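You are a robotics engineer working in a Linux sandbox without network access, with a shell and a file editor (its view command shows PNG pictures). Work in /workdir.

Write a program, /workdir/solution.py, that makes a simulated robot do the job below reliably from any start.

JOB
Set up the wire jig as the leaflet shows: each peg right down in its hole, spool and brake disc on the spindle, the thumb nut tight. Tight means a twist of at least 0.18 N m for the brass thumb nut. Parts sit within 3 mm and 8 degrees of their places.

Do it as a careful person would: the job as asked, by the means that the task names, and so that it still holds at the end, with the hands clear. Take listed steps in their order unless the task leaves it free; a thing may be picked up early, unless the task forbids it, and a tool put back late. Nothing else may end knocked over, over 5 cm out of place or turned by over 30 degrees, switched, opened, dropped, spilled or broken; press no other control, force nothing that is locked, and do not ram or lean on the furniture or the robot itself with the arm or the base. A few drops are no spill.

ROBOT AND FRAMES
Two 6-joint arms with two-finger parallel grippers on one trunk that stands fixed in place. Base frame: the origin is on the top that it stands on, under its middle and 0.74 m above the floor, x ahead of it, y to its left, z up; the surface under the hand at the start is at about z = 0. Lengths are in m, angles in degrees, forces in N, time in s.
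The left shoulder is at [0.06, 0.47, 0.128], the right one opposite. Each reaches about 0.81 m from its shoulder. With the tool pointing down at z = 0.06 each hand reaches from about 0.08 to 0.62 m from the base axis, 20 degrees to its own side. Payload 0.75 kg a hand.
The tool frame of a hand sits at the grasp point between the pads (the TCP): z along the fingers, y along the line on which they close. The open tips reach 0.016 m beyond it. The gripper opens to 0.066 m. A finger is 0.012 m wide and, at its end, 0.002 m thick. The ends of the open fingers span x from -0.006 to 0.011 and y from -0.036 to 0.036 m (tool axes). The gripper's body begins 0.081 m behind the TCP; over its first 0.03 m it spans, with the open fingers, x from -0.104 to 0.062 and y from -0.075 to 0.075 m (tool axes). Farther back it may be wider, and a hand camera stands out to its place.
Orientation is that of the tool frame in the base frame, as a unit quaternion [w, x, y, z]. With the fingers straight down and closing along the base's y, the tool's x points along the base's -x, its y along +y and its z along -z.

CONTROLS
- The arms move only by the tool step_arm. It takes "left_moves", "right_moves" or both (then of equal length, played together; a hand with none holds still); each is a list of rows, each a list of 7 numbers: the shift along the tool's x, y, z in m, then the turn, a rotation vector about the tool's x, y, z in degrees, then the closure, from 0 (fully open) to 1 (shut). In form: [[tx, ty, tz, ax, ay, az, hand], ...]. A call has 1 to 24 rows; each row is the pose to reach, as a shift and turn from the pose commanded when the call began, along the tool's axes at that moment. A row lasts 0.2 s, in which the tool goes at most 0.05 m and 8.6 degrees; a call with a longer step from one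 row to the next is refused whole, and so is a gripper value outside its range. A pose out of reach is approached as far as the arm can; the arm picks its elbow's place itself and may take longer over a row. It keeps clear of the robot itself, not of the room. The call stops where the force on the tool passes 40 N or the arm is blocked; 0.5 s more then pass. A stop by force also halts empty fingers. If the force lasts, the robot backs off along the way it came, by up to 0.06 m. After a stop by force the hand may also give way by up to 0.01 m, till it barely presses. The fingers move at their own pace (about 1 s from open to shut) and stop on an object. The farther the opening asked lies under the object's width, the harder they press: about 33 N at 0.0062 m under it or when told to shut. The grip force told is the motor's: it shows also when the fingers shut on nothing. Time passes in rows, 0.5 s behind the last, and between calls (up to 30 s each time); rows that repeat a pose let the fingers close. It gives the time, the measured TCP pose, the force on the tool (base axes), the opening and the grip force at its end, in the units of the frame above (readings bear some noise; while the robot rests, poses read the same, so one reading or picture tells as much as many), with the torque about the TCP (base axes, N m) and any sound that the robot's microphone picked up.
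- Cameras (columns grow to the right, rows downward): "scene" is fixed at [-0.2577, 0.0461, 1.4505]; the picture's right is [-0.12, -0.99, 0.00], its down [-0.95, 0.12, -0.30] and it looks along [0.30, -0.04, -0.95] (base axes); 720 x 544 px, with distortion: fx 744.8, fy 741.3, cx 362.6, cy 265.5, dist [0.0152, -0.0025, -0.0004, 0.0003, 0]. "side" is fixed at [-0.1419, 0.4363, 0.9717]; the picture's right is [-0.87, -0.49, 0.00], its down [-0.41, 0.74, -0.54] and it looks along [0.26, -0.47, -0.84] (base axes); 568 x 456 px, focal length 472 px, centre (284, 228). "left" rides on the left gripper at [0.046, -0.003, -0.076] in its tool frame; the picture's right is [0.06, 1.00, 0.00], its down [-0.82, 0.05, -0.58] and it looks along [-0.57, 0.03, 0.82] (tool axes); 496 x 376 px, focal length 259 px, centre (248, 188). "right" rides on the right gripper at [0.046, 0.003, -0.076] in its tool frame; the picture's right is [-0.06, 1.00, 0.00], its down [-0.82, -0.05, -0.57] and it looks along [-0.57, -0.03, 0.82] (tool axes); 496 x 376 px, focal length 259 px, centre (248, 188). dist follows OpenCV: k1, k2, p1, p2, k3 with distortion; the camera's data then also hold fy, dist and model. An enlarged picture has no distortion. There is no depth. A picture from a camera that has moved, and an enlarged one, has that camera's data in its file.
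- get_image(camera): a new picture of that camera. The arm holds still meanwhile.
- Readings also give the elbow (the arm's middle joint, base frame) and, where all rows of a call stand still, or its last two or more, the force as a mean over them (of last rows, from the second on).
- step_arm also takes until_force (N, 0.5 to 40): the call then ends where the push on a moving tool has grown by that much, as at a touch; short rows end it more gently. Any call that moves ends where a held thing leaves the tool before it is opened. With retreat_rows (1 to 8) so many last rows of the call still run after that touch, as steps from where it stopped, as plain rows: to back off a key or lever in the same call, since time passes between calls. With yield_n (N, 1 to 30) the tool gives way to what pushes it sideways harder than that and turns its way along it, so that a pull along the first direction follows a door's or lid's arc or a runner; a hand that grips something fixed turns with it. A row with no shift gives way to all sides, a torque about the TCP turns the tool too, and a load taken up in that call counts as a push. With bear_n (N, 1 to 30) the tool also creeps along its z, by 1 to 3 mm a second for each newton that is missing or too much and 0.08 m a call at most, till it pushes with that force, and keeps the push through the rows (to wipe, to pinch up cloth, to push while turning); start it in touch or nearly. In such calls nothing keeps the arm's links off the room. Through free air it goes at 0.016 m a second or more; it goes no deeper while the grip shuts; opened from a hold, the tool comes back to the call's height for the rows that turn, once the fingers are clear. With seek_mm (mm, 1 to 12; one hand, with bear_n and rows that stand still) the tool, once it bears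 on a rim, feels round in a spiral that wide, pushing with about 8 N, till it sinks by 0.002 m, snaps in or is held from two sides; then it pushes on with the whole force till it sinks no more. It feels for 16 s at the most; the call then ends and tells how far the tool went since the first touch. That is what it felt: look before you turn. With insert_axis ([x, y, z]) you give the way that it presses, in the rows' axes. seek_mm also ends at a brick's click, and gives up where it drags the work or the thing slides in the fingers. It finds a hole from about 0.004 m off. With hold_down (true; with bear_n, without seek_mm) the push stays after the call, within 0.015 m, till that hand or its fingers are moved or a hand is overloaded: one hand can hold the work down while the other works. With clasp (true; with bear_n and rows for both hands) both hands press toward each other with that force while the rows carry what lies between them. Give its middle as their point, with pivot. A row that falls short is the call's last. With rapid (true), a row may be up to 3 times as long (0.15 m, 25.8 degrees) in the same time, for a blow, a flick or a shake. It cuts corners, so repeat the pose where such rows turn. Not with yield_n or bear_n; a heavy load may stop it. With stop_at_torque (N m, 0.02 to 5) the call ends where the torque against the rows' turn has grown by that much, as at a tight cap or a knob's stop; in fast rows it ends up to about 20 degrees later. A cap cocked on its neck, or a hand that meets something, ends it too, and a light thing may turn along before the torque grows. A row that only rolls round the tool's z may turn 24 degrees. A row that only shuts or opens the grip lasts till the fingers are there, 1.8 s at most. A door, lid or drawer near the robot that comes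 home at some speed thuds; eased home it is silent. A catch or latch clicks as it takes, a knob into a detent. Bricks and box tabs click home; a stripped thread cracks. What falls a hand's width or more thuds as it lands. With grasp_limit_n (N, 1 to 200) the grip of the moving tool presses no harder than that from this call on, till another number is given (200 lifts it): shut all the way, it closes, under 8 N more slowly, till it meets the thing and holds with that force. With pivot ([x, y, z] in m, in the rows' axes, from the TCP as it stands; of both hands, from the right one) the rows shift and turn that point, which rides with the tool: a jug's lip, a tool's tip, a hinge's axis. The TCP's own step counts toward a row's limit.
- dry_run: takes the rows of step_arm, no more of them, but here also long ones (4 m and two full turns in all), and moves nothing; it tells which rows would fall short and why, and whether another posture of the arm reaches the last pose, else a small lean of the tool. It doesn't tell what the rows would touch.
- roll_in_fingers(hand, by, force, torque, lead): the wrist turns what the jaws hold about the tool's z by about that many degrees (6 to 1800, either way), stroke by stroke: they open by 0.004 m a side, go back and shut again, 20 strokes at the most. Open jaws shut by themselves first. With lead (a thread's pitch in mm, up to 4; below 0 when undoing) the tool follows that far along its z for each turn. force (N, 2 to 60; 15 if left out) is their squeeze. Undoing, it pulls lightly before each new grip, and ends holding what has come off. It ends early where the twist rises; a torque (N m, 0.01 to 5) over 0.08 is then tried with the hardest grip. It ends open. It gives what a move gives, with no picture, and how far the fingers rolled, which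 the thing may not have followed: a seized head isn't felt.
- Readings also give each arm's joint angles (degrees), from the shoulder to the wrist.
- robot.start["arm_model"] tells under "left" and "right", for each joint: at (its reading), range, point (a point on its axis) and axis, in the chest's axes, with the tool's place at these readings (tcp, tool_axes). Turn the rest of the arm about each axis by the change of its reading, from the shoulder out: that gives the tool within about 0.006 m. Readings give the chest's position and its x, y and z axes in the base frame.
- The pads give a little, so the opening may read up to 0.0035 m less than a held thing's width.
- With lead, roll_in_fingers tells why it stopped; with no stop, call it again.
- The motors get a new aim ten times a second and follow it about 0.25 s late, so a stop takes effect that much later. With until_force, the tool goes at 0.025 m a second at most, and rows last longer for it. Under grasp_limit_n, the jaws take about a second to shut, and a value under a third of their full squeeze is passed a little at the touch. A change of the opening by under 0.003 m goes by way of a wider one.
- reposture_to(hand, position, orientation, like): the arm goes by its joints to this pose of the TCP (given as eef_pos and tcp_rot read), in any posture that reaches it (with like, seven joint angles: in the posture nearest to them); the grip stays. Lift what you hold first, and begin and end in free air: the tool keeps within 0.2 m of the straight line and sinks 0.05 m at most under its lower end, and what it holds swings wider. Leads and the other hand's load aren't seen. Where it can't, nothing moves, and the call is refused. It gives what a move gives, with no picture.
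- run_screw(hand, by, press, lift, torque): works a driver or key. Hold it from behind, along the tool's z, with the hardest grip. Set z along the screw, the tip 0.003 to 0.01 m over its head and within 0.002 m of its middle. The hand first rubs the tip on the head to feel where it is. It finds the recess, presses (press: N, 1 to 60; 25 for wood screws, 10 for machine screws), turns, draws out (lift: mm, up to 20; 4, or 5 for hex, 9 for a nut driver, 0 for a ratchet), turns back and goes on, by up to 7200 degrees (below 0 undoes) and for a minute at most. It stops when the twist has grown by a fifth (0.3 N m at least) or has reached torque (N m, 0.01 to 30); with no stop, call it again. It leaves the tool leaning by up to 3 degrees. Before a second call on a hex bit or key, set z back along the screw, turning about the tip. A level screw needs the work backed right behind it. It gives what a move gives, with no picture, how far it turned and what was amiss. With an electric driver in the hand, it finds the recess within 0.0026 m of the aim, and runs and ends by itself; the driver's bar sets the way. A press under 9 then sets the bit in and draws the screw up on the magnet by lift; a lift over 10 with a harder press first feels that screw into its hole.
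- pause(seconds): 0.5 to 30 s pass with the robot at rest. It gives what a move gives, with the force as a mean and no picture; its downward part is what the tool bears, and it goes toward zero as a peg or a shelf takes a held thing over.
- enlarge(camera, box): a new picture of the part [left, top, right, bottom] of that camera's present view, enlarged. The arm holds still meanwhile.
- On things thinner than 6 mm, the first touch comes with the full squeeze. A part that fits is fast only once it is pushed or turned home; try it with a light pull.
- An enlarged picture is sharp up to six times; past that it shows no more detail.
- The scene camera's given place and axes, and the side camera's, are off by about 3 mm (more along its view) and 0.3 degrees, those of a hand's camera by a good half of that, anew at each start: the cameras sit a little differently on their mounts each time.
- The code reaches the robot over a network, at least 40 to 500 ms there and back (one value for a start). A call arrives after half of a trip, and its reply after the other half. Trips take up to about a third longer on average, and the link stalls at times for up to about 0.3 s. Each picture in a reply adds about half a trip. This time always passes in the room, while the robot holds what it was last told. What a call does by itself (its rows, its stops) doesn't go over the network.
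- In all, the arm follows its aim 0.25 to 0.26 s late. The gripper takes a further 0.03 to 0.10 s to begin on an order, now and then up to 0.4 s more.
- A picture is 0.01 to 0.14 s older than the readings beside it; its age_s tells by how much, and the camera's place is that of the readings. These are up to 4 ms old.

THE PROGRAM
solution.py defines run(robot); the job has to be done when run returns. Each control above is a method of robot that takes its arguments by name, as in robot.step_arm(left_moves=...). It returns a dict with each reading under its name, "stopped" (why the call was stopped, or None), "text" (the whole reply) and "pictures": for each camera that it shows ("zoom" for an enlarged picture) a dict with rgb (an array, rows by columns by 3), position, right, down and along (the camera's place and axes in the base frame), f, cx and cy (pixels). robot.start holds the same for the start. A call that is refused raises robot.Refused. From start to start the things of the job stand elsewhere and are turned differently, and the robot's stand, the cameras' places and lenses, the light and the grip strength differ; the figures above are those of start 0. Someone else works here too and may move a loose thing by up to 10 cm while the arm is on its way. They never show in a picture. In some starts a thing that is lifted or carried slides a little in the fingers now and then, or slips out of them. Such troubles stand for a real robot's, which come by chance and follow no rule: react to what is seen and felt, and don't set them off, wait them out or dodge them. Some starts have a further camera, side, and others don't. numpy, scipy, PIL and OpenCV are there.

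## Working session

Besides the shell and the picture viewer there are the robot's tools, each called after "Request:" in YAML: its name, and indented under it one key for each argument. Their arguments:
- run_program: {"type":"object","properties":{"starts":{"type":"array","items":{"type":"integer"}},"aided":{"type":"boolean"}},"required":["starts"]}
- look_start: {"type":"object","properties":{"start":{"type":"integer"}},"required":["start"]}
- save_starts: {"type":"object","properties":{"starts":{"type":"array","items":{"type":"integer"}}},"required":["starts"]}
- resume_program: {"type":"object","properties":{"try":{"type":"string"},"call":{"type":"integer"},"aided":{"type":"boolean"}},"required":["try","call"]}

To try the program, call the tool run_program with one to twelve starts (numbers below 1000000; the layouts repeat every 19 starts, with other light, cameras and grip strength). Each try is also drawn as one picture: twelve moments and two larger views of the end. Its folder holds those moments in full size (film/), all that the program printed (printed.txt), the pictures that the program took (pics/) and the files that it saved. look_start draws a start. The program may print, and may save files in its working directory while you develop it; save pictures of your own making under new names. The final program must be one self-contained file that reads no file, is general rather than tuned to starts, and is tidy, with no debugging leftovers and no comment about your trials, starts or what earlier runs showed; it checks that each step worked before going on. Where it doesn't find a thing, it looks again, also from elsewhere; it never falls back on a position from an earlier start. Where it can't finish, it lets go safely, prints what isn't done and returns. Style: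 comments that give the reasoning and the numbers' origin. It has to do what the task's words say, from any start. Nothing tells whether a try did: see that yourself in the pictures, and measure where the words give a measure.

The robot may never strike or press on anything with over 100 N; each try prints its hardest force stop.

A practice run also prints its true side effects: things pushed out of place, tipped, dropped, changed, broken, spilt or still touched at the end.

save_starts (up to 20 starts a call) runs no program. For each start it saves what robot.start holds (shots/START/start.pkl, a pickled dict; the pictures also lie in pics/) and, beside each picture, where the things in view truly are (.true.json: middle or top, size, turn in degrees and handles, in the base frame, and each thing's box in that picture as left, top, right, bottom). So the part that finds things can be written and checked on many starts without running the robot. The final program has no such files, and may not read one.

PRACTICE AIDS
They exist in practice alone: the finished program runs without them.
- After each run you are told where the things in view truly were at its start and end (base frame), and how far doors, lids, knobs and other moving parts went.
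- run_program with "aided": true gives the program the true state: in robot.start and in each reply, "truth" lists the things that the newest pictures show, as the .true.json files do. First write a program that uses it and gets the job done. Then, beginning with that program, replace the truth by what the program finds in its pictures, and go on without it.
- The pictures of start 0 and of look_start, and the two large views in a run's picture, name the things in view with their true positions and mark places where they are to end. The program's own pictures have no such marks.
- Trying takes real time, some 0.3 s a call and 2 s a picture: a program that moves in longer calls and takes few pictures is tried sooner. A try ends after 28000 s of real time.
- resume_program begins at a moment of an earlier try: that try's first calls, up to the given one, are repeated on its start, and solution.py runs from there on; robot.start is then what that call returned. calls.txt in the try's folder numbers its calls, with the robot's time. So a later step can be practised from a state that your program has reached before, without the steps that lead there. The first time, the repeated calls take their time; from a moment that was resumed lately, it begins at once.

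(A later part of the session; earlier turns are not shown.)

```bash
cd /workdir/dev; cat src/40_hand*
```

```text
# ======== The hands

PAD = np.array([0.0025, 0.0, 0.012])    # the middle of the pads' last 8 mm, in the tool's frame
HOVER = 0.05                            # at this height a held peg's pin clears the other pegs
ELBOW_R, LINK_R = 0.065, 0.045          # half the width of the elbow and the forearm, and 1 cm
# The gripper's body in the tool's frame, in mm: the fingers' rail, the box opposite the
# camera, and the camera. Together they make up the extent that the robot's data give.
BODY = np.vstack([box_points([-30, -75, -111], [30, 75, -81], 16),
                  box_points([-112, -25, -143], [-64, 25, -95], 16),
                  box_points([36, -12, -100], [62, 12, -72], 14)]) * MM
# Angles between the fingers and a part's axis. Small ones add reach, large ones suit fallen parts.
LEANS = [sign * lean * DEG for lean in (0, 8, 16, 24, 32, 40, 45, 50, 90, 130, 140, 180) for sign in (1, -1)][1:-1]
# How far a way is raised, and drawn in towards the shoulder; the shortest first.
DETOURS = [(0, 0), (0.03, 0), (0.03, 0.04), (0.07, 0.03), (0.07, 0.1), (0.14, 0.08), (0.1, 0.2), (0.14, -0.08)]
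MOST_DABS = 48                          # enough to cover 4 mm round the aim
SUNK = 3.5 * MM                         # more than chamfers and the arm's give account for
WIDE = 0.052                            # 12 mm a side round the nut, while the wrist turns back
# Grips in N; 200 lifts the limit. A light grip lets the nut find its own line on the thread.
RUNNING_GRIP, FULL_GRIP = 20, 200
# Twists in N m. The nut is snug when the twist grows by SNUG. Tight is 0.18, so 0.26 is asked
# for; a weak grip slips before that, and then less is asked, but never under 0.2.
SNUG, TWISTS = 0.12, (0.26, 0.26, 0.24, 0.24, 0.22, 0.22, 0.2, 0.2)
# A plan's cost is 0 for upright fingers at easy reach, and grows by about 1 for each drawback.
AWKWARD, HOPELESS = 3.6, 9.0

# `hold` is the part's pose in the tool's frame; `taken` and `put` are its poses at both ends,
# turned about its axis to suit the hand.
Plan = namedtuple("Plan", "cost hand hold taken put")


def hand_points(width):
    """Points on the gripper. A finger's end is 8 x 2 mm; it grows by about 0.3 mm a mm."""
    finger = np.vstack([box_points([-1.5 - 0.27 * s, 0, 16 - s], [6.5 + 0.27 * s, 2 + 0.3 * s, 16 - s], 8)
                        for s in (0, 5, 11, 18, 27, 38, 50, 64, 80)]) * MM + [0, width / 2, 0]
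    return np.vstack([finger, finger * [1, -1, 1], BODY])


def hold_of(kind, lean):
    """A part's pose in the tool's frame when the fingers lean that much from its axis. The nut
    is held on the axis of the wrist, which is to turn it."""
    R, pad = fingers_down(0, lean), PAD * [kind is not NUT, 1, 1]
    return inverse(pose(R, kind.grip * UP - R @ pad))


def opening_for(kind, spare):
    """The opening that leaves `spare` on each side of a part."""
    return min(FULL_OPENING, 2 * (kind.radius + spare))


class Hand(Arm):
    """An arm that knows the bench: it finds its way round things, and picks and fits parts."""

    def __init__(self, robot, side, bench):
        super().__init__(robot, side)
        self.bench, self.held = bench, None     # the held Part's pose is in the tool's frame
        self.doubted = np.zeros(3)              # where a part last failed to show just before its grasp

    # ---- finding ways

    def bearing(self, point):
        """The level direction from the shoulder to a point."""
        d = point - self.chain.shoulder
        return math.atan2(d[1], d[0])

    def untried(self, T):
        """The joint readings for a pose, unless the arm has already failed to get about there."""
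        q = self.joints_for(T)
        return None if q is None or any(np.abs(q - barred).max() < 10 * DEG for barred in self.barred) else q

    def room(self, q, width, load=True, but=()):
        """The least clearance of hand, load and forearm, beyond an allowance for errors that
        grows from 1 mm at the fingertips to 7 mm at the body."""
        T, joints, _ = self.chain.frames(q + self.joint_errors(q))
        points = hand_points(width)
        if self.held is not None and load:
            points = np.vstack([points, self.held.kind.corners(self.held.T, 0)])
        links = np.vstack([np.linspace(joints[2], joints[4], 7), np.linspace(joints[4], joints[5], 3)])
        need = np.r_[0.6 * MM + 0.06 * np.linalg.norm(points - PAD, axis=1), ELBOW_R, [LINK_R] * (len(links) - 1)]
        # The robot itself halts a hand 3 to 4 cm from the arm's drum; once it has, the larger figure counts.
        foot = upright(at_height(self.chain.shoulder, 0))
        drum = post_gap(apply(T, points), foot, 0.1 if self.barred else 0.086, 0, 0.15).min()
        points = np.vstack([apply(T, points), links]) + self.errors[12:15]
        return min((np.minimum(self.bench.gaps(points, but), points[:, 2]) - need).min(), drum)

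    def travel(self, goal):
        """Swing to a pose in free air, by the first detour (up, and in towards the shoulder)
        that leaves 15 mm of room, or as much as its ends have."""
        ends, width = (self.q, self.joints_for(goal)), max(self.width, (1 - self.closure) * FULL_OPENING)
        if ends[1] is None:
            raise Trouble("the arm doesn't reach there")
        enough = min(0.015, *(self.room(q, width) - 2 * MM for q in ends))
        best, most = None, min(0, enough - 3 * MM)
        for rise, inward in DETOURS:
            stops = [self.joints_for(shifted(T, rise * UP - inward * heading(self.bearing(T[:3, 3]))), q)
                     for T, q in zip((self.T, goal), ends)]
            if stops[0] is None or stops[1] is None:
                continue
            stops, path = [ends[0], *stops, ends[1]] if rise else ends, []
            for a, b in zip(stops, stops[1:]):
                A, B = self.chain.forward(a), self.chain.forward(b)
                n = math.ceil(max(np.linalg.norm(A[:3, 3] - B[:3, 3]) / 0.03, np.abs(b - a).max() / (6 * DEG)) + 0.5)
                path += list(np.linspace(a, b, n + 1)[1:])
            room = min(self.room(q, width) for q in path)
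            if room > most:
                best, most = path, room
            if room > enough:
                break
        if best is None:
            raise Trouble("there is no free way")
        self.follow(best)

    def park(self):
        """Draw back to ahead of the arm's own foot, out of the scene camera's and the other arm's way."""
        goal = pose(fingers_down(0), at_height(self.chain.shoulder + [0.18, 0, 0], 0.24))
        if np.abs(self.T - goal).max() > 0.03:
            self.travel(goal)

    def face(self, point, distance, turn=0.0, lean=0.0, room=0.015):
        """Bring the camera to look at a point, turned and leaning about as asked; False if it can't."""
        for less, more in [(1, 0), (1, 12), (0.5, 0), (0.5, 15), (1, -15), (0, 15), (0, 30), (0, -25)]:
            for aside in (0, 40, -40, 90, -90):
                R = fingers_down(self.bearing(point) + less * turn + aside * DEG, lean + more * DEG)
                goal = pose(R, point - R @ (distance * self.camera[:3, 2] + self.camera[:3, 3]))
                q = self.untried(goal)
                if q is not None and self.room(q, FULL_OPENING) > room:
                    self.travel(goal)
                    return True
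        return False

    def best_turn(self, place, hold, width, bound, but=()):
        """(cost, pose) for the best turn, about its own axis, of a part at the pose `place` that
        the hand has in `hold`; the pose is None if none costs under `bound`. Upright fingers, an
        untwisted wrist and room round the hand are cheap."""
        options, best = [], None
        for k in range(24):
            T = place @ spin(k * 15 * DEG)
            tool = T @ inverse(hold)
            tilt = angle_between(tool[:3, 2], -UP)
            if tilt < 52 * DEG and abs(tool[2, 1]) < 0.1:   # lower, the body meets the table; the jaws shut level
                twist = wrap(math.atan2(tool[1, 1], tool[0, 1]) - math.pi / 2 - self.bearing(tool[:3, 3]))
                options.append((tilt / (40 * DEG) + abs(twist) / math.pi, T, tool))
        for cost, T, tool in sorted(options, key=lambda option: option[0]):
            q = self.untried(tool) if cost < bound else None
            if q is None or self.untried(shifted(tool, HOVER * UP)) is None:
                continue
            room = self.room(q, width, load=False, but=but)
            stretch = np.linalg.norm(tool[:3, 3] - WRIST_TO_TCP * tool[:3, 2] - self.chain.shoulder)
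            cost += 0.5 * max(0, 1 - room / (2 * MM))
            cost += max(0, stretch - 0.565) / 0.04      # in its last 3 cm of reach the arm is soft and inexact
            cost += max(0, 1 - q[4] / (35 * DEG))       # and so is a wrist whose axes nearly line up
            if room > 0 and cost < bound:
                bound, best = cost, T
        return bound, best

    def plan(self, part, target):
        """The cheapest Plan to take a part to a target pose in one grip, or None."""
        kind, best, bound = part.kind, None, HOPELESS
        # Fingers that take a fallen part askew need 2 mm more to clear the ground.
        start, end = (shifted(T, 2 * MM * (not stands(T)) * UP) for T in (part.T, target))
        for lean in [0] if kind is NUT and target[2, 3] > PLATE_Z else LEANS:
            hold = hold_of(kind, lean)
            first, taken = self.best_turn(start, hold, opening_for(kind, 8 * MM), bound, [part])
            if taken is not None:
                first += 0.4 * (stands(end) and lean > 35 * DEG)    # the camera would hardly see the hole
                second, put = self.best_turn(end, hold, opening_for(kind, 5 * MM), bound - first, [part])
                if put is not None:
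                    bound = first + second
                    best = Plan(bound, self, hold, taken, pose(put[:3, :3], target[:3, 3]))
        dbg('plan', self.side, kind.name, bound, None if best is None else math.atan2(-best.hold[0, 2], -best.hold[2, 2]) / DEG)  # DBG
        return best

    # ---- seeing

    def sight(self, doubt=3 * MM):
        """Look, and learn the arm's errors from the plate's holes. Gives the view, or None."""
        view = self.look()
        found = camera_from_holes(view, self.bench.holes, doubt)
        if found is None:
            dbg('sight none')  # DBG
            return None
        before = view.T  # DBG
        self.learn(*found)
        view.T = self.T @ self.camera
        tip = inverse(self.camera) @ [0, 0, .03, 1]; dbg('sight', ((found[0] - before) @ tip)[:3] * 1e3, ((found[0] - view.T) @ tip)[:3] * 1e3)  # DBG
        return view

    def calibrate(self):
        """See the plate from five sides. At the first look, 6 degrees make 25 mm on the plate."""
        middle, doubt, seen = self.bench.jig[:3, 3], 0.025, 0
        for distance, turn, lean in [(0.26, 0, -15), (0.2, 50, 0), (0.2, -50, 15), (0.22, 0, 20), (0.18, 0, -20),
                                     (0.24, 25, 0), (0.24, -25, 0)]:
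            if seen < 5 and self.face(middle, distance, turn * DEG, lean * DEG, room=0.01 + doubt):
                if self.sight(doubt) is not None:
                    doubt, seen = 6 * MM, seen + 1
        if seen < 3:
            raise Trouble(f"the {self.side} hand's camera doesn't find the plate")

    def close_up(self, kind, T, margin, masked=True):
        """The edges in a picture enlarged round a part, blurred by 0.25 mm against the grain. A held
        part shows so close to the fingers that these are then not `masked`."""
        view = self.look(self.frame(self.blank).box_round(kind.corners(T, margin)))
        view.hidden *= masked
        LOG[-1].update(part=kind.name, guess=T.copy(), masked=masked)  # DBG
        return Edges(view, np.clip(0.25 * MM * view.f[0] / np.linalg.norm(T[:3, 3] - view.eye), 1.2, 2.2))

    def find_hold(self):
        """See how the part sits in the fingers; it can slide along them and turn between them."""
        kind = self.held.kind
        edges = self.close_up(kind, self.T @ self.held.T, 6 * MM, masked=False)
        score, T = edges.fit(kind, self.T @ self.held.T, [8 * MM, MM, 6 * MM, 0, 20 * DEG, 0], self.T[:3, :3])
        new = inverse(self.T) @ T; dbg('hold', score, (apply(new, kind.tip) - apply(self.held.T, kind.tip)) * 1e3, math.atan2(-new[0, 2], -new[2, 2]) / DEG, self.width * 1e3)  # DBG
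        if score > WORTH_A_LOOK:
            self.held.T = inverse(self.T) @ T

    def height_over(self, step):
        """How far above its seat the part shows, or None if it isn't there. It is fitted once as
        seated and once as raised by 1 to 11 mm, a pin's length."""
        edges = self.close_up(step.kind, step.T, 0.012)
        down = edges.fit(step.kind.head, step.T, [0.8 * MM, 0.8 * MM, MM, 0, 0, 0])
        up = edges.fit(step.kind.head, shifted(step.T, 6 * MM * UP), [0.8 * MM, 0.8 * MM, 5 * MM, 0, 0, 0])
        dbg('seated', step.kind.name, down[0], (down[1] - step.T)[:3, 3] * 1e3, up[0], (up[1] - step.T)[:3, 3] * 1e3, coloured_like(edges.view, step.kind, down[1]), self.reply['time'])  # DBG
        score, T = up if up[0] > down[0] + 0.05 else down
        return T[2, 3] - step.T[2, 3] if score > WORTH_A_LOOK and coloured_like(edges.view, step.kind, T) else None

    # ---- handling

    def holds(self, kind):
        """The pads give, so the opening reads up to 3.5 mm under the part's width."""
        return self.closure > 0.9 and -4.5 * MM < self.width - 2 * kind.radius < MM

    def check_grip(self):
        if not self.holds(self.held.kind):
            raise Trouble(f"the {self.held.kind.name} has slipped")

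    def grasp(self, part, hold, taken):
        """Shut the fingers on a part, as planned for it at the pose `taken`. Someone may have
        moved it, so it is looked at once more from 22 mm up, where the tips just clear it."""
        kind, goal = part.kind, taken @ inverse(hold)
        self.closure = 1 - opening_for(kind, 8 * MM) / FULL_OPENING
        self.travel(shifted(goal, HOVER * UP))
        self.slide(shifted(goal, 0.022 * UP))
        seen = refit(self.close_up(kind, part.T, 0.012), kind, part.T, 4 * MM)
        dbg('refit', seen.score, (seen.middle - part.middle) * 1e3)  # DBG
        if seen.score > WORTH_A_LOOK:
            goal = shifted(goal, seen.middle - part.middle)
        elif apart(part.middle, self.doubted) > 3 * MM:     # a second time there, the light is to blame
            self.doubted = part.middle
            raise Trouble(f"the {kind.name} is no longer where it was")
        self.settle(shifted(goal, 0.022 * UP), PAD, 1.5 * MM)
        self.slide(goal, step=5 * MM, until_force=18)       # the joints' friction alone reads up to 15 N
        self.settle(goal, PAD, MM)
        dbg('at grasp', self.miss(goal, PAD) * 1e3)  # DBG
        if np.linalg.norm(self.miss(goal, PAD)) > 4 * MM:
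            raise Trouble(f"the fingers don't get round the {kind.name}")
        self.relax()
        self.grip(0, grasp_limit_n=FULL_GRIP)
        if not self.holds(kind):
            raise Trouble(f"the fingers didn't shut on the {kind.name}")
        self.held = Part(kind, hold.copy())
        self.held.T[[0, 2], 3] += (self.T[:3, :3].T @ self.miss(goal, PAD))[[0, 2]]

    def rise(self, height=HOVER):
        """Straight up, at first slowly, for a pin to leave its hole or the fingers a part."""
        here = self.T
        self.slide(shifted(here, 0.016 * UP), step=4 * MM, free=False)
        self.slide(shifted(here, height * UP))

    def release(self):
        """Open by 6 mm a side, which stays clear of the next peg, and rise."""
        self.relax()
        self.grip(self.width + 0.012)
        self.held = None
        self.rise()

    def tool_for(self, T, rise=0.0):
        """The tool's pose that puts the held part at the pose T, or that much above it."""
        return shifted(T, rise * UP) @ inverse(self.held.T)

    def offset(self, T):
        """How far the held part's lower end is from where the pose T has it."""
        return -self.miss(self.tool_for(T), apply(self.held.T, self.held.kind.tip))

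    def set_down(self, T):
        """Put the held part on the table at the pose T."""
        self.travel(self.tool_for(T, 0.03))
        self.find_hold()
        self.slide(self.tool_for(T, -MM), step=4 * MM, free=False)

    def thread(self, seat, depth):
        """Bring the held part to the mouth of its hole, or the spindle's end, `depth` above its
        seat, and down. A move lands about 0.6 mm off by chance and the chamfers catch 0.8 mm,
        so the part is dabbed down till it sinks; each miss makes the hole less likely there."""
        spots, bias = box_points([-5, -5, 0], [5, 5, 0], 0.25) * MM, np.zeros(3)
        r = np.linalg.norm(spots, axis=1)
        # The cameras place the hole to 0.6 mm as a rule, and now and then to 2 mm.
        belief = np.exp(-0.5 * (r / (0.6 * MM)) ** 2) + 0.03 * np.exp(-0.5 * (r / (2 * MM)) ** 2)
        self.travel(self.tool_for(seat, depth + 0.025))
        for dab in range(MOST_DABS):
            if dab % 5 == 0:
                seat = self.line_up(seat, depth)
            aim = spots[cv2.GaussianBlur(belief.reshape(41, 41), (0, 0), 2.5).argmax()]     # 2.5 spots are 0.6 mm
            self.slide(shifted(self.tool_for(seat, depth + 6 * MM), aim - bias), step=5 * MM)
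            for press in (6, 9, 12):    # the joints' friction can hold the hand some mm above its aim
                self.slide(shifted(self.tool_for(seat, depth - press * MM), aim - bias), step=3 * MM, free=False)
                self.check_grip()
                sunk = depth - self.offset(seat)[2]
                dbg('dab', dab, aim[:2] * 1e3, (self.offset(seat) - depth * UP) * 1e3, self.reply[self.side + '_contact_force'])  # DBG
                # Free, the force reads up to 4 N. A part on a chamfer gets a harder push than one on the flat.
                if sunk > SUNK or self.reply[self.side + "_contact_force"][2] > (7 if sunk < 1.5 * MM else 12):
                    break
            landed = at_height(self.offset(seat), 0)
            if sunk > SUNK and self.push_home(shifted(seat, landed)):
                return seat
            bias += 0.25 * (landed - aim)       # a steady miss is averaged out over about four dabs
            belief *= 1 - 0.8 / (1 + np.exp((np.linalg.norm(spots - landed, axis=1) - 0.7 * MM) / (0.2 * MM)))
        raise Trouble(f"the {self.held.kind.name} doesn't go in")

    def line_up(self, seat, depth):
        """Just over the mouth, look at the plate and at the part in the fingers. Gives the seat,
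        turned anew if the part has so shifted that the hand would touch something."""
        self.slide(self.tool_for(seat, depth + 0.014))
        self.check_grip()
        self.sight()
        self.find_hold()
        kind, width = self.held.kind, opening_for(self.held.kind, 5 * MM)
        q = self.joints_for(self.tool_for(seat))
        if q is None or self.room(q, width, load=False) < -1.5 * MM:
            _, seat = self.best_turn(seat, self.held.T, width, HOPELESS)
            if seat is None:
                raise Trouble(f"the {kind.name} has shifted too far in the fingers")
            self.travel(self.tool_for(seat, depth + 0.025))
        return seat

    def push_home(self, seat):
        """Lower a part that has entered till it rests; True if it is then seen to be down. The
        arm pushes with 3 to 4 N for each mm that it is aimed beyond the seat."""
        for press in (3, 6, 9):
            self.slide(self.tool_for(seat, -press * MM), step=4 * MM, free=False)
            dbg('push', self.offset(seat) * 1e3, self.reply[self.side + '_contact_force'])  # DBG
            self.check_grip()
            if self.offset(seat)[2] < 1.5 * MM:
                break
        self.find_hold()
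        return self.offset(seat)[2] < 3 * MM

    def wrist_range(self, step):
        """How far the wrist can turn that way with open fingers, 15 degrees short of its limit."""
        q = self.q.copy()
        while abs(q[5] + step) < 160 * DEG and self.room(np.r_[q[:5], q[5] + step], WIDE, load=False) > 0:
            q[5] += step
        return q[5]

    def regrip(self, place, angle, force):
        """Let the nut go, turn the wrist to that reading and take the nut anew. Fingers that
        slip round it walk off to one side, so they are centred each time."""
        def centred():
            return pose(fingers_down(math.atan2(self.T[1, 1], self.T[0, 1]) - math.pi / 2),
                        place + (NUT.grip + PAD[2]) * UP)

        self.relax()
        self.grip(WIDE)
        self.settle(centred(), PAD, 3 * MM)
        self.roll(angle)
        goal = centred()
        self.settle(goal, PAD, 0.8 * MM, tries=5)
        self.relax()
        self.grip(0, grasp_limit_n=force)
        dbg('stroke', force, place[2] * 1e3, self.miss(goal, PAD) * 1e3, self.width * 1e3, angle / DEG)  # DBG
        if not self.holds(NUT):
            raise Trouble("the fingers didn't shut on the thumb nut")

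    def screw_down(self, seat):
        """Run the nut, which is held on the spindle, down in strokes of the wrist, and tighten it."""
        low, high = self.wrist_range(-5 * DEG), self.wrist_range(5 * DEG)
        run = THREAD_PITCH * max(high - low, 1) / (2 * math.pi)
        left = np.clip(self.offset(seat)[2], 0, THREAD_RUN)
        self.held = None
        self.grip(0, grasp_limit_n=RUNNING_GRIP)
        for _ in range(math.ceil(2.5 * THREAD_RUN / run)):      # the first strokes may not take the thread
            if self.resisted(high, SNUG):
                break
            self.regrip(seat[:3, 3] + left * UP, low, RUNNING_GRIP if left > run else FULL_GRIP)
            self.slide(shifted(self.T, -1.5 * MM * UP), free=False)     # a thread takes only if pressed
            left = max(0, left - run)
        dbg('snug', self.q[5] / DEG, self.width * 1e3, self.miss(upright(seat[:3, 3]), 0 * UP) * 1e3)  # DBG
        # The nut has 12 flats, and the pads hold best at a corner: each stroke begins 11 degrees
        # farther on. It is short and slow, so that it ends soon after the twist is reached.
        for k, twist in enumerate(TWISTS):
            self.regrip(seat[:3, 3], (low + high) / 2 + (k - 5) * 11 * DEG, FULL_GRIP)
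            start = self.q[5]  # DBG
            if self.resisted(self.q[5] + 18 * DEG, twist):
                dbg('tight', k, twist, (self.q[5] - start) / DEG, self.width * 1e3, self.reply[self.side + '_ft_torque'][2])  # DBG
                return
            dbg('not tight', k, twist, self.width * 1e3, self.reply[self.side + '_ft_torque'][2])  # DBG
        raise Trouble("the thumb nut doesn't come tight")
```

```bash
cd /workdir/dev; cat src/50_job* src/60_run*; cat fake.py b9.py
```

```text
# ======== The job

AREA = np.array([[-0.10, -0.60], [0.68, 0.60]])     # as much of the table as the hands reach
# A hand's camera takes in 0.4 m square; aimed at these points it covers the table between the arms.
SEARCH_POINTS = np.array([[0.1, 0.23, 0], [0.36, 0.26, 0], [0.19, 0.0, 0], [0.1, -0.22, 0], [0.36, -0.28, 0]])
DOWN = 0.002        # a part is down if seen within this; 3 mm are allowed, and the sight is good to 1


class Job:
    """Both hands and the bench that they share. One hand works at a time; the other is parked."""

    def __init__(self, robot):
        self.robot = robot
        self.bench = Bench([Chain(robot.start, side).shoulder for side in ("left", "right")])
        self.hands = [Hand(robot, side, self.bench) for side in ("left", "right")]
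        self.fixed = {name: View(robot.start["pictures"][name]) for name in ("scene", "side")
                      if name in robot.start["pictures"]}
        self.steps = []     # Parts at their seats, in the leaflet's order
        self.misses = 0     # close looks in a row that didn't find their part

    def enlarge(self, camera, box):
        picture = ask(self.robot, "enlarge", camera=camera, box=box)["pictures"]["zoom"]
        LOG.append(dict(kind='scene', pic=picture, tag=TAG[0], camera=camera))  # DBG
        return View(picture)

    def overview(self, camera="scene"):
        """The table from above at 0.7 mm a pixel, joined from a fixed camera's ninths."""
        for hand in self.hands:
            hand.park()
        whole, views = self.fixed[camera], []
        table = whole.project(box_points([*AREA[0], 0], [*AREA[1], 0], 0.04))
        for corner in box_points([0, 0, 0], [0.64, 0.64, 0], 0.33)[:, :2]:
            low, high = corner * whole.size, (corner + 0.36) * whole.size
            if ((table > low) & (table < high)).all(1).sum() > 8:
                views.append(self.enlarge(camera, [float(v) for v in (*low, *high)]))
        arms = [link for hand in self.hands for link in hand.links()]
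        return self.bench.veil(from_above(views, *AREA, 0.7 * MM), arms)

    def from_hand(self, hand, point):
        """The table round a point from above, joined from the quarters of a hand's camera."""
        hand.closure = 0.0
        if not hand.face(point, 0.3, lean=-25 * DEG):
            return None
        size = hand.frame(hand.blank).size
        views = [hand.look([float(v) for v in (*(corner * size), *((corner + 0.54) * size))])
                 for corner in box_points([0, 0, 0], [0.46, 0.46, 0], 1)[:, :2]]
        return self.bench.veil(from_above(views, point[:2] - 0.2, point[:2] + 0.2, 0.7 * MM), [])

    def use(self, hand, calibrated=True):
        """The hand, ready for work: the other one is parked, and its own errors are learnt."""
        for other in self.hands:
            if other is not hand:
                other.park()
        if calibrated and len(hand.sightings) < 3:
            TAG[0] = 'calibrate'  # DBG
            hand.calibrate()
            dbg('errors', hand.side, hand.errors[:6] / DEG, hand.errors[12:15] * 1e3)  # DBG
        return hand

    def nearest_hand(self, point):
        return min(self.hands, key=lambda hand: apart(hand.chain.shoulder, point))

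    # ---- what is to be done

    def seek_jig(self):
        """The trunk's head may hide the jig from the scene camera; then the others look."""
        for camera in list(self.fixed)[1:]:
            if (jig := find_jig(self.overview(camera))) is not None:
                return jig
        for point in sorted(SEARCH_POINTS, key=lambda point: abs(point[1])):
            for hand in self.hands:
                plan = self.from_hand(self.use(hand, calibrated=False), point)
                if plan is not None and (jig := find_jig(plan)) is not None:
                    return jig
        raise Trouble("the jig isn't to be found")

    def anchor(self, plan):
        """A slanting view, or one from an arm whose errors are unknown, places the jig only to
        1 or 2 cm. Seen from it, the arms' feet then seem displaced; it is moved till they aren't.
        The scene camera has errors of its own, so it is also moved by what a part seems off there."""
        def move_jig(move):
            bench.jig = move @ bench.jig
            for hand in self.hands:
                hand.reckon(move)
            dbg('anchor', bench.jig[:3, 3] * 1e3, math.atan2(bench.jig[1, 0], bench.jig[0, 0]) / DEG)  # DBG

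        bench, feet = self.bench, np.array([self.use(hand).chain.shoulder for hand in self.hands])
        for _ in range(3):
            move_jig(level_fit(feet + [at_height(hand.errors[12:14], 0) for hand in self.hands], feet))
        bench.take_in(plan, [BLACK, RED, DISC])
        for part in bench.loose[:4]:
            if part in bench.loose and (seen := self.inspect(part, 0.024)):
                move_jig(upright(at_height(part.middle - seen.middle, 0)))
                break
        bench.loose = []

    def panel_views(self, leaflets):
        """Enlarged views of the leaflet's last picture, each with the leaflet's pose in it."""
        def box(view, leaflet):
            panel = apply(leaflet, PANEL.points)
            return view.box_round(np.vstack([panel + 0.015, panel - 0.015]))

        for camera, leaflet in leaflets.items():
            yield self.enlarge(camera, box(self.fixed[camera], leaflet)), leaflet
        for hand in self.hands[::-1]:
            middle = apply(self.bench.leaflet, [0, 0.12, 0])
            turn = -0.6 * hand.bearing(middle)      # more nearly square to the sheet than the arm is
            if self.use(hand).face(middle, 0.36, turn, 15 * DEG) and (leaflet := find_leaflet(hand.look())) is not None:
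                self.bench.leaflet = leaflet
                hand.face(apply(leaflet, PANEL.middle), 0.3, turn, 15 * DEG)    # the fingers hide the picture's sides
                yield hand.look(box(hand.frame(hand.blank), leaflet)), leaflet

    def prepare(self):
        """Find the leaflet and the jig, read the pattern, list the steps and the loose parts."""
        bench = self.bench
        TAG[0] = 'prepare'  # DBG
        leaflets = {camera: T for camera, view in self.fixed.items() if (T := find_leaflet(view)) is not None}
        if 'leaflet' in IGNORE: leaflets = {}  # DBG
        bench.leaflet = next(iter(leaflets.values()), None)
        plan = self.overview()
        jig = find_jig(plan)
        bench.jig = self.seek_jig() if jig is None else jig
        if bench.leaflet is None:       # till it is found, the hands keep clear of all that is behind the jig
            bench.leaflet = pose(LEAFLET_AXES, at_height(bench.jig[:3, 3] + [0.11, 0, 0], LEAFLET_Z))
        if jig is None:
            self.anchor(plan)
        pattern = next(filter(None, (read_pattern(*sight) for sight in self.panel_views(leaflets))), None)
        if pattern is None:
            raise Trouble("the leaflet can't be read")
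        dbg('pattern', {k: v.name[0] for k, v in pattern.items()}, bench.jig[:3, 3] * 1e3)  # DBG
        # The leaflet's order: black, red and white pegs, then what is stacked on the spindle.
        self.steps = [Part(kind, upright(bench.holes[hole]))
                      for kind in PEGS for hole in pattern if pattern[hole] is kind]
        height = COLLAR_Z
        for kind in (SPOOL, DISC, NUT):
            self.steps.append(Part(kind, upright(at_height(bench.spindle[:3, 3], height))))
            height += kind.height
        for _ in self.searches(plan):       # a part that isn't listed couldn't be kept clear of
            if not bench.lacking(self.wanted(), LIKELY):
                break

    def wanted(self):
        """The kind of each part that is still to be fitted."""
        return [step.kind for step in self.steps if step not in self.bench.fitted]

    # ---- finding the parts

    def searches(self, plan, sought=()):
        """List the loose parts anew from an overview, then add what the hands' cameras show,
        first where most was hidden. Yields after each view."""
        def shown(point):
            return plan.shows(plan.project(point + box_points([-0.1, -0.1, 0], [0.1, 0.1, 0], 0.02))).mean()

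        def take_in(view):      # a standing look-alike that fails from close by mustn't hide a fallen part
            bench.take_in(view, self.wanted(), sought if self.misses > 1 else ())

        bench = self.bench
        TAG[0] = 'search'  # DBG
        bench.loose = [part for part in bench.loose if not plan.shows(plan.project(part.kind.corners(part.T, 0))).all()]
        take_in(plan)
        yield
        for point in sorted(SEARCH_POINTS, key=shown):
            close = self.from_hand(self.use(self.nearest_hand(point)), point)
            if close is not None:
                take_in(close)
                yield

    def inspect(self, part, reach=0.014):
        """Look at a listed part from close by, and correct or drop its entry. The far view that
        listed it may be off by 1 cm and more."""
        hand, seen = self.use(self.nearest_hand(part.middle)), None
        TAG[0] = 'locate'  # DBG
        hand.closure = 0.0
        if hand.face(part.middle, 0.17, (0, 60, -60)[self.misses % 3] * DEG):
            seen = self.bench.identify(hand.close_up(part.kind, part.T, reach + 0.01), part, reach)
        self.misses = 0 if seen else self.misses + 1        # the next look is from another side
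        self.bench.correct(part, seen)
        return seen

    def locate(self, kind):
        """A loose part of the kind. While any part is lost it could be in the way, so the table is
        looked over first, and one that has fallen on the jig is taken before the others."""
        def best_listed(tries):
            for _ in range(tries):
                parts = [part for part in self.bench.loose if part.kind is kind]
                if parts and (seen := self.inspect(max(parts, key=urgency))):
                    return seen
            return None

        def urgency(part):
            return part.score + 0.3 * (self.bench.level(part.middle) == PLATE_Z)

        if not self.bench.lacking(self.wanted(), LIKELY) and (seen := best_listed(1)):
            return seen
        for _ in self.searches(self.overview(), [kind]):
            if seen := best_listed(4):
                return seen
        raise Trouble(f"no {kind.name} is to be found")

    # ---- fitting them

    def best_plan(self, part, targets):
        plans = [hand.plan(part, target) for target in targets for hand in self.hands]
        return min(filter(None, plans), key=lambda plan: plan.cost, default=None)

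    def route(self, part, seat):
        """A Plan to take a part to its seat. Failing a handy one (a fallen part has to be taken
        askew), it is first stood in a free hole or on the table, or else laid down anew."""
        kind, bench = part.kind, self.bench
        direct = self.best_plan(part, [seat])
        if direct and (direct.cost < AWKWARD or stands(part.T)):
            return direct
        clearing = next(place for place in bench.clearings(part.middle) if apart(place, part.middle) > 0.02)
        standing = [upright(clearing)]
        if kind in PEGS:        # a hole with 18 mm free round it takes the widest peg
            gaps = bench.gaps(bench.holes + 0.012 * UP, but=[part], slabs=False)
            standing = [upright(hole) for hole in bench.holes[gaps > 0.018][np.argsort(-gaps[gaps > 0.018])[:8]]
                        if apart(hole, part.middle) > 0.01]
        plan = min(filter(None, [direct, self.best_plan(part, standing)]), key=lambda plan: plan.cost, default=None)
        if plan:
            return plan
        options = []            # laid down in another direction, it may be taken from a better side
        for target in [lying(kind, k * math.pi / 4, clearing) for k in range(8)]:
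            first = self.best_plan(part, [target])
            second = first and self.best_plan(Part(kind, target), [seat, *standing[:2]])
            options += [(first.cost + second.cost, first)] if second else []
        if options:
            return min(options, key=lambda option: option[0])[1]
        place = at_height(part.middle, bench.level(part.middle))       # at the last, just out into the open
        plan = self.best_plan(part, [shifted(part.T, clearing - place)])
        if plan is None:
            raise Trouble(f"the {kind.name} can't be reached as it lies")
        return plan

    def fit(self, step):
        """Take a part to its seat; where need be, by way of up to three other places."""
        kind, bench = step.kind, self.bench
        for _ in range(4):
            part = self.locate(kind)
            _, hand, hold, taken, put = self.route(part, step.T)
            self.use(hand)
            TAG[0] = 'pick'  # DBG
            hand.grasp(part, hold, taken)
            bench.loose.remove(part)
            hand.rise()
            hand.check_grip()
            TAG[0] = 'thread'  # DBG
            home = np.allclose(put[:3, 3], step.T[:3, 3])
            if kind in PEGS and stands(put):
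                hand.thread(put, -kind.tip[2])
            elif home:
                start = shifted(put, THREAD_RUN * (kind is NUT) * UP)
                hand.thread(start, COLLAR_Z + SPINDLE.height - start[2, 3])
                if kind is NUT:
                    hand.screw_down(put)
            else:
                hand.set_down(put)
            hand.release()
            if home:
                return hand
            bench.loose.append(Part(kind, put))
        raise Trouble(f"no good grip on the {kind.name} was found")

    def drive_home(self, step, height):
        """Take a part that is in its place but not down, or not tight, and finish it."""
        part = Part(step.kind, shifted(step.T, height * UP))
        plan = self.best_plan(part, [part.T])
        if plan is None:
            raise Trouble(f"the {step.kind.name} can't be reached")
        hand, seat = self.use(plan.hand), shifted(plan.taken, -height * UP)
        hand.grasp(part, plan.hold, plan.taken)
        if step.kind is NUT:
            hand.screw_down(seat)
        else:
            hand.push_home(seat)
        hand.release()
        return hand

    def height_over(self, step, hand=None):
        """How far above its seat the part is, or None if it isn't there. The hand that has just
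        let it go looks first; a bad sign is checked from two other sides."""
        TAG[0] = 'verify'  # DBG
        turns = (0, 55) if hand is None else (None, 0, 55)
        hand, heights = self.use(hand or self.hands[step.kind not in PEGS]), []
        for turn in turns:
            hand.closure = 0.0
            if turn is None or hand.face(step.middle, 0.17, turn * DEG, 10 * DEG):
                hand.sight()
                height = hand.height_over(step)
                if height is not None and height < DOWN:
                    return height
                heights += [] if height is None else [height]
        return min(heights, default=None)

    def put_aside(self, hand):
        """Set what the hand holds down on a clear place, turned as it is."""
        hand.rise(0.065)        # enough to come off the spindle
        kind, T = hand.held.kind, hand.T @ hand.held.T
        place = self.bench.clearings(T[:3, 3])[0]
        T = shifted(T, place - at_height(T[:3, 3], kind.corners(T, 0)[:, 2].min()))
        hand.set_down(T)
        self.bench.loose.append(Part(kind, T))

    def let_go(self):
        """After trouble: put down what a hand still holds, and get the hands up."""
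        for hand in self.hands:
            if hand.held is not None and hand.holds(hand.held.kind):
                with reported():
                    self.put_aside(hand)
            hand.held = None
            if hand.closure > 0.9 or hand.T[2, 3] < 0.09:
                with reported():
                    hand.release()

    def do(self, step, fresh=True):
        """Up to four attempts at a step, each from what is then seen at its seat."""
        for attempt in range(4):
            with reported():
                dbg('==', step.kind.name, attempt, max(h.reply['time'] for h in self.hands))  # DBG
                hand, height = None, None if fresh and not attempt else self.height_over(step)
                if height is None:
                    hand = self.fit(step)
                elif height >= DOWN or step.kind is NUT:
                    hand = self.drive_home(step, height)
                if hand is not None:
                    height = self.height_over(step, hand)
                if height is not None and height < DOWN:
                    self.bench.fitted.append(step)
                    return True
            self.let_go()
        return False

    def work(self):
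        """The steps in their order. Nothing goes on the spindle over a missing part. What later
        work may have disturbed is looked at once more."""
        fitted = self.bench.fitted
        for step in self.steps:
            if not self.do(step) and step.kind not in PEGS:
                break
        for step in [step for step in fitted if step.kind in PEGS]:
            height = self.height_over(step, self.hands[0])
            if height is None or height >= DOWN:
                fitted.remove(step)
                self.do(step, fresh=False)
def run(robot):
    """Do the job, leave the hands empty and clear, and say what, if anything, isn't done."""
    job = Job(robot)
    with reported():
        job.prepare()
        job.work()
    job.let_go()
    for hand in job.hands:
        with reported():
            hand.park()
    if not job.steps:
        print("Not done: no part was fitted.")
    elif job.wanted():
        print("Not done:", ", ".join(kind.name for kind in job.wanted()))
    else:
        print("All parts are seen in their places, and the thumb nut is tight.")
from dv import *
import json,glob,lib
class R: pass
def job_at(s,done=True):
    r=R(); r.start=pickle.load(open(f'/workdir/shots/{s}/start.pkl','rb')); J=Job(r); B=J.bench
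    th=json.load(open(glob.glob(f'/workdir/shots/{s}/pics/*scene.true.json')[0]))['things']
    B.leaflet=find_leaflet(J.fixed['scene'])
    if B.leaflet is None: B.leaflet=find_leaflet(J.fixed['side'])
    return J,B,th
import re,os
def scene(run):
    s=int(run.split('start')[1])%19; J,B,th=job_at(s)
    l=[l for l in open(f'/workdir/runs/{run}/dbg.txt') if l.startswith('jig')][-1]
    n=[float(v) for v in re.findall(r'-?\d+\.?\d*',l)]; B.jig=pose(rot([0,0,n[-1]*DEG]),np.array(n[-4:-1])*MM)
    b=[t for t in th if t['name']=='peg block'][0]; B.block=pose(rot([0,0,b['yaw']*DEG]),at_height(b['centre'],BLOCK_Z))
    pat={16:BLACK,18:BLACK,10:RED,14:RED,2:RED,22:WHITE,12:WHITE,6:WHITE,8:WHITE}
    J.steps=[Part(k,upright(B.holes[h])) for h,k in pat.items()]; z=COLLAR_Z
    for k in (SPOOL,DISC,NUT): J.steps.append(Part(k,upright(at_height(B.spindle[:3,3],z)))); z+=k.height
    return J,B,th
from fake import *
lib._OUT.append(open('/dev/null','w'))
NAMES={'large black peg':BLACK,'medium red peg':RED,'small white peg':WHITE,'jig wire spool':SPOOL,'brake disc':DISC,'brass thumb nut':NUT}
def show(P): return f"{P.hand.side[0]}{P.cost:.1f}/{math.atan2(-P.hold[0,2],-P.hold[2,2])/DEG:.0f}"
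if sys.argv[1]=='x':
    J,B,th=scene('025_start210'); B.fitted=J.steps[:4]; seat=J.steps[4]
    part=Part(RED,on_head(RED,[.1665,.1535,0])); 
    for dy in (0,-.002,-.004):
      p=Part(RED,shifted(part.T,[0,dy,0])); print('gap',box_gap(p.middle[None],*B.slabs()[1])*1e3-9)
      for k in range(4):
        B.loose=[p]
        try: P=J.route(p,seat.T)
        except Trouble as e: print(e); break
        print(show(P),(P.put[:3,3]*1e3).round(),P.put[2,2].round(1))
        if np.allclose(P.put[:3,3],seat.T[:3,3]): break
        p=Part(RED,P.put)
    sys.exit()
for run in sys.argv[1:]:
    J,B,th=scene(run); out=[]
    B.loose=[Part(NAMES[t['name']],upright(at_height(t['centre'],BLOCK_Z if 'peg' in t['name'] else 0))) for t in th if t['name'] in NAMES]
    for st in J.steps:
        c=[p for p in B.loose if p.kind is st.kind]
        if not c: out.append('?'); continue
        P=J.route(c[0],st.T); out.append(show(P)+('' if np.allclose(P.put[:3,3],st.T[:3,3]) else '*')); B.loose.remove(c[0]); B.fitted.append(st)
    print(run,' '.join(out),flush=True)
```

```bash
cd /workdir/dev; cat ed.py; grep -n "Plan(\|\.grasp(\|= self.route" src/*.py; grep -n "can't be reached\|red" ../runs/029_start237/printed.txt | head; grep -n "identify\|plan \|==" ../runs/029_start237/dbg.txt | tail -60 | cut -c1-200
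```

```text
def sub(f,a,b,n=1):
    f='/workdir/dev/src/'+f if not f.startswith('/') else f
    s=open(f).read(); assert s.count(a)==n or (n==0 and s.count(a)),(f,a,s.count(a))
    open(f,'w').write(s.replace(a,b))
def block(f,start,end,new):
    f='/workdir/dev/src/'+f
    s=open(f).read(); assert s.count(start)==1,(start,s.count(start)); i=s.index(start); j=s.index(end,i+1) if end else len(s)
    open(f,'w').write(s[:i]+new+s[j:])
src/40_hand.py:168:                    best = Plan(bound, self, hold, taken, pose(put[:3, :3], target[:3, 3]))
src/50_job.py:240:            _, hand, hold, taken, put = self.route(part, step.T)
src/50_job.py:243:            hand.grasp(part, hold, taken)
src/50_job.py:271:        hand.grasp(part, plan.hold, plan.taken)
2:Trouble: the red peg can't be reached as it lies.
3:Trouble: the red peg can't be reached as it lies.
4:Trouble: the red peg can't be reached as it lies.
5:Trouble: the red peg can't be reached as it lies.
7:Trouble: the left arm was stopped: stopped in row 1 (left hand): the force on the tool passed its limit at 40 N (the readings are from after the stop); the commanded pose is now the measured one.
10:Not done: red peg
304:plan right white peg 9.00 None
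305:plan left white peg 3.76 -50.00
306:plan right white peg 9.00 None
307:plan left white peg 3.59 -40.00
308:plan right white peg 9.00 None
309:plan left white peg 3.74 -40.00
310:plan right white peg 9.00 None
311:plan left white peg 3.84 -40.00
312:plan right white peg 9.00 None
313:plan left white peg 3.70 -40.00
314:plan right white peg 9.00 None
317:== white peg 1 445.90
327:identify white peg [0.26 0.16 0.17 0.2  0.17 0.   0.29 0.1  0.21 0.08 0.19 0.09 0.29 0.09 0.34 0.09 0.17 0.03 0.   0.06 0.24 0.  ] [  4.51   3.1  -13.  ] 0.00 19.00
328:identify white peg [0.54 0.35 0.43 0.54 0.48 0.15 0.15 0.08 0.39 0.16 0.18 0.15] [ 0.97 -0.34  0.  ] 1.00 21.00
329:plan left white peg 0.03 -0.00
330:plan right white peg 2.56 32.00
342:== white peg 0 522.10
348:identify white peg [0.58 0.38 0.32 0.58] [ 1.69 -1.49  0.  ] 1.00 21.00
349:plan left white peg 0.05 -0.00
350:plan right white peg 9.00 None
360:== white peg 0 571.70
366:identify white peg [0.47 0.11 0.13 0.17 0.46 0.24 0.19 0.13 0.29 0.11 0.13 0.18] [ 0.99 -0.84  0.  ] 0.00 27.00
367:plan left white peg 3.74 -40.00
368:plan right white peg 9.00 None
369:plan left white peg 3.80 -40.00
370:plan right white peg 9.00 None
371:plan left white peg 3.62 -40.00
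372:plan right white peg 9.00 None
373:plan left white peg 3.60 -40.00
374:plan right white peg 9.00 None
375:plan left white peg 3.74 -40.00
376:plan right white peg 9.00 None
377:plan left white peg 3.85 -40.00
378:plan right white peg 9.00 None
379:plan left white peg 3.90 -40.00
380:plan right white peg 9.00 None
381:plan left white peg 4.04 -40.00
382:plan right white peg 9.00 None
383:plan left white peg 3.69 -50.00
384:plan right white peg 9.00 None
391:== white peg 1 634.20
396:identify white peg [0.51 0.56 0.31] [ 0.98 -0.38 -0.24] 1.00 11.00
397:plan left white peg 0.03 -0.00
398:plan right white peg 1.58 24.00
408:== spool 0 673.70
409:identify spool [0.59 0.59] [0.1  0.09 0.  ] 1.00 -0.00
410:plan left spool 3.43 50.00
411:plan right spool 0.06 -0.00
421:== brake disc 0 719.60
422:identify brake disc [0.65 0.65] [-0.87  0.39  0.  ] 1.00 -0.00
423:plan left brake disc 9.00 None
424:plan right brake disc 0.39 -0.00
429:== brake disc 1 742.40
439:identify brake disc [0.66 0.66] [-0.87  0.63  0.  ] 1.00 -0.00
440:plan left brake disc 9.00 None
441:plan right brake disc 0.42 -0.00
451:== thumb nut 0 795.30
457:identify thumb nut [0.62 0.62 0.31] [-1.22 -0.07  0.  ] 1.00 -0.00
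458:plan left thumb nut 9.00 None
459:plan right thumb nut 0.05 -0.00
```

```bash
cd /workdir/dev; grep -n "red peg" ../runs/029_start237/dbg.txt | grep -v "plan " | cut -c1-220 | tail -30; grep -n "drop\|DROP" ../runs/029_start237/dbg.txt ../runs/029_start237/printed.txt | head; grep -n "def lying" -A8 src/*.py; cat src/27_bench.py | sed -n 1,140p
```

```text
59:seated red peg 0.78 [-0.06  0.21 -0.89] 0.63 [-0.14  0.66  1.07] True 160.50
60:== red peg 0 160.50
61:identify red peg [0.7  0.37 0.48 0.7 ] [-0.92  0.37  0.  ] 1.00 21.00
66:DROP red peg [220.04  48.57  81.4 ]
68:== red peg 1 183.50
70:seated red peg 0.00 [ 0.08  0.63 -0.74] 0.04 [0.21 0.03 7.26] False 186.30
72:seated red peg 0.01 [0.44 0.45 0.62] 0.02 [0.28 0.35 6.46] False 191.10
78:identify red peg [0.71 0.29 0.47 0.71] [ 2.36 -1.5   0.  ] 1.00 21.00
89:seated red peg 0.78 [ 0.11 -0.48 -0.7 ] 0.63 [ 0.   -0.05  1.  ] True 242.70
90:== red peg 0 242.70
91:identify red peg [0.58 0.15 0.19 0.41 0.27 0.28 0.6  0.6  0.23 0.23 0.4 ] [ 1.15 -0.85  0.  ] 0.00 9.00
128:TROUBLE the red peg can't be reached as it lies 
129:== red peg 1 253.90
131:seated red peg 0.00 [0. 0. 0.] 0.01 [-0.16  0.33 10.2 ] False 257.00
133:seated red peg 0.01 [-0.23  0.73 -0.67] 0.03 [ 0.46 -0.5   5.77] False 261.40
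134:identify red peg [0.57 0.18 0.22 0.39 0.11 0.23 0.58 0.56 0.22 0.22 0.37] [-0.41  0.24  0.  ] 0.00 9.00
171:TROUBLE the red peg can't be reached as it lies 
172:== red peg 2 273.80
174:seated red peg 0.00 [ 0.37  0.42 -0.5 ] 0.03 [0.11 0.17 9.42] False 276.90
176:seated red peg 0.01 [-0.56 -0.04  0.04] 0.04 [-0.03 -0.24  6.68] False 281.40
177:identify red peg [0.56 0.18 0.21 0.4  0.21 0.28 0.55 0.57 0.22 0.22 0.39] [-0.29  0.14  0.  ] 0.00 9.00
214:TROUBLE the red peg can't be reached as it lies 
215:== red peg 3 292.30
217:seated red peg 0.00 [0.3  0.07 0.02] 0.08 [ 0.68  0.14 10.11] False 295.30
219:seated red peg 0.02 [-0.16 -0.28 -0.08] 0.03 [-0.05 -0.25  6.76] False 299.70
220:identify red peg [0.56 0.2  0.22 0.39 0.11 0.2  0.57 0.56 0.19 0.2  0.39] [ 0.02 -0.17  0.  ] 0.00 9.00
257:TROUBLE the red peg can't be reached as it lies 
490:seated red peg 0.00 [0. 0. 0.] 0.00 [0. 0. 6.] False 1021.80
492:seated red peg 0.78 [ 0.52 -0.21 -0.92] 0.17 [0.37 0.78 1.  ] True 1025.40
494:seated red peg 0.76 [ 0.43 -0.01 -0.36] 0.61 [-0.47  0.49  1.  ] True 1025.40
../runs/029_start237/dbg.txt:1:drops [3, 4, 9]
../runs/029_start237/dbg.txt:66:DROP red peg [220.04  48.57  81.4 ]
../runs/029_start237/dbg.txt:67:TROUBLE dropped (test) 
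../runs/029_start237/dbg.txt:264:DROP white peg [226.33  94.21 126.6 ]
../runs/029_start237/dbg.txt:265:TROUBLE dropped (test) 
../runs/029_start237/dbg.txt:427:DROP brake disc [ 235.64 -158.9   135.92]
../runs/029_start237/dbg.txt:428:TROUBLE dropped (test) 
../runs/029_start237/printed.txt:1:Trouble: dropped (test).
../runs/029_start237/printed.txt:6:Trouble: dropped (test).
../runs/029_start237/printed.txt:9:Trouble: dropped (test).
src/27_bench.py:35:def lying(kind, way, place, tilt=90 * DEG):
src/27_bench.py-36-    """The pose of a part on the ground at `place`, tilted with its top towards `way`."""
src/27_bench.py-37-    R = rot([0, 0, way]) @ rot([0, tilt, 0])
src/27_bench.py-38-    lowest = (kind.profile @ [-math.sin(tilt), math.cos(tilt)]).min()
src/27_bench.py-39-    return pose(R, np.asarray(place) - at_height(R @ kind.middle, lowest))
src/27_bench.py-40-
src/27_bench.py-41-
src/27_bench.py-42-def on_head(kind, place):
src/27_bench.py-43-    return lying(kind, 0, place, math.pi)
# ======== What stands on the table

# The pegs come in a square block with 3 x 3 holes.
BLOCK_Z, BLOCK_HALF = 0.021, 0.075
BLOCK = Drawing([rectangle(-75, -75, 75, 75)], 6 * MM)
BLOCK_HOLES = box_points([-0.05, -0.05, 0], [0.05, 0.05, 0], 0.05)

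# The left arm's foot may stand at the table's very end, with a shelf right beyond it.
SHELF = np.array([[0.12, 0.57, -1], [1, 1, 1]])


class Part:
    """A Solid at a pose, with the score of the fit that found it."""

    def __init__(self, kind, T, score=1.0):
        self.kind, self.T, self.score = kind, T, score

    @property
    def middle(self):
        return apply(self.T, self.kind.middle)

    def overlaps(self, other):
        return apart(self.middle, other.middle) < 0.9 * (self.kind.radius + other.kind.radius)


def distinct(parts):
    """The parts by falling score, without those that overlap a better one."""
    kept = []
    for part in sorted(parts, key=lambda part: -part.score):
        if not any(map(part.overlaps, kept)):
            kept.append(part)
    return kept


def lying(kind, way, place, tilt=90 * DEG):
    """The pose of a part on the ground at `place`, tilted with its top towards `way`."""
    R = rot([0, 0, way]) @ rot([0, tilt, 0])
    lowest = (kind.profile @ [-math.sin(tilt), math.cos(tilt)]).min()
    return pose(R, np.asarray(place) - at_height(R @ kind.middle, lowest))


def on_head(kind, place):
    return lying(kind, 0, place, math.pi)


def fallen(kind, place, ways):
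    """Poses of a tipped part. The black peg is so wide that it also rests on its pin and its
    rim, which lie 11 mm apart along it and 10 mm across: at 48 degrees."""
    return [lying(kind, 2 * math.pi * k / ways, place, tilt * DEG)
            for tilt in ((90, 48) if kind is BLACK else (90,)) for k in range(ways)]


def coloured_like(view, kind, T):
    """Whether the colour at that pose fits the kind, on its upper face or half way down. The
    limits are wide: a side takes on the ground's colour, and gleams make black grey."""
    around = np.median(view.colours(apply(T, kind.middle) + (kind.radius + 15 * MM) * ring(16)).mean(1))
    for height in [kind.height / 2] + [kind.height * stands(T)] * (not tipped(T)):
        r, g, b = np.median(view.colours(apply(T, 0.65 * kind.radius * ring(16) + height * UP)), 0)
        light, grey = (r + g + b) / 3 / around, max(r, g, b) < 1.6 * min(r, g, b) + 8
        COL[:] = [r, g, b, light]  # DBG
        if {BLACK: grey and light < 1.0, SPOOL: grey and light < 1.2, OTHER_SPOOL: grey and light < 1.2,
                WHITE: grey and light > 0.35, RED: r > 1.3 * g and b > 0.65 * g, DISC: b > 1.2 * r,
                NUT: g > 0.65 * r and (r > 1.3 * b or light > 1.0)}[kind]:
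            return True
    return False


def refit(edges, kind, T, reach, turn=25 * DEG):
    """The best find of a part that rests as at the pose T, within `reach` of it."""
    score, T = edges.fit(kind.shown(T), T, [reach, reach, 0, 0, 0, turn * tipped(T)])
    return Part(kind, T, score * coloured_like(edges.view, kind, T))


def box_gap(points, T, low, high):
    """Signed distances of points from a box."""
    local = apply(inverse(T), points)
    d = np.maximum(low - local, local - high)
    return np.linalg.norm(np.maximum(d, 0), axis=1) + np.minimum(d.max(1), 0)


def post_gap(points, T, radius, bottom, top):
    """Signed distances of points from a cylinder round the z axis of T."""
    x, y, z = apply(inverse(T), points).T
    side, end = np.hypot(x, y) - radius, np.maximum(bottom - z, z - top)
    return np.hypot(np.maximum(side, 0), np.maximum(end, 0)) + np.minimum(np.maximum(side, end), 0)


class Bench:
    """What stands on the table, as far as it has been seen."""

    def __init__(self, shoulders):
        self.jig = self.leaflet = self.block = None
        self.loose, self.fitted = [], []
        # The trunk is a foot, a pole that leans back and a head on it. Each arm stands on a
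        # drum on a flat plate.
        self.posts = [rod([0, 0, 0], [0, 0, 0.05], 0.05), rod([0, 0, 0.05], [0, 0, 0.1], 0.032),
                      rod([0, 0, 0.06], [-0.14, 0, 0.54], 0.022), rod([-0.15, 0, 0.52], [-0.15, 0, 0.68], 0.028),
                      rod([-0.125, -0.058, 0.64], [-0.125, 0.058, 0.64], 0.043)]
        for shoulder in shoulders:
            self.posts += [rod(at_height(shoulder, 0), at_height(shoulder, top), radius)
                           for top, radius in ((0.17, 0.058), (0.02, 0.11))]

    @property
    def holes(self):
        return apply(self.jig, GRID)

    @property
    def spindle(self):
        return pose(np.eye(3), at_height(apply(self.jig, [SPINDLE_X, 0, 0]), COLLAR_Z))

    def slabs(self):
        """The plate, the peg block and the jig's board as boxes, the highest first."""
        slabs = []
        if self.jig is not None:
            slabs += [(self.jig, [-0.086, -0.086, -1], [0.086, 0.086, 0]),
                      (self.jig, [-0.100, -0.100, -1], [0.168, 0.092, BOARD_Z - PLATE_Z])]
        if self.block is not None:
            slabs.insert(1, (self.block, [-BLOCK_HALF, -BLOCK_HALF, -1], [BLOCK_HALF, BLOCK_HALF, 0]))
        return slabs

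    def gaps(self, points, but=(), slabs=True):
        """Each point's distance from the nearest thing on the table, the parts `but` left out."""
        gaps = [box_gap(points, *slab) for slab in self.slabs() if slabs]
        gaps += [box_gap(points, np.eye(4), *SHELF)] + [post_gap(points, *post) for post in self.posts]
        gaps += [post_gap(points, part.T, part.kind.radius, part.kind.tip[2], part.kind.height)
                 for part in self.loose + self.fitted if part not in but]
        if self.jig is not None:
            gaps.append(post_gap(points, self.spindle, 0.005, 0, SPINDLE.height))
        if self.leaflet is not None:    # the sheet, and its prop behind it
            gaps.append(box_gap(points, self.leaflet, [-0.215, -0.01, -0.2], [0.215, 0.3, 0.004]))
        return np.min(gaps, axis=0)

    def level(self, place):
        """The height of the ground there."""
        for frame, low, high in self.slabs():
            if box_gap(at_height(place, 0)[None], frame, low, high)[0] < 0:
                return round(frame[2, 3] + high[2], 3)
        return 0.0

    def rest(self, view, kind, T):
```

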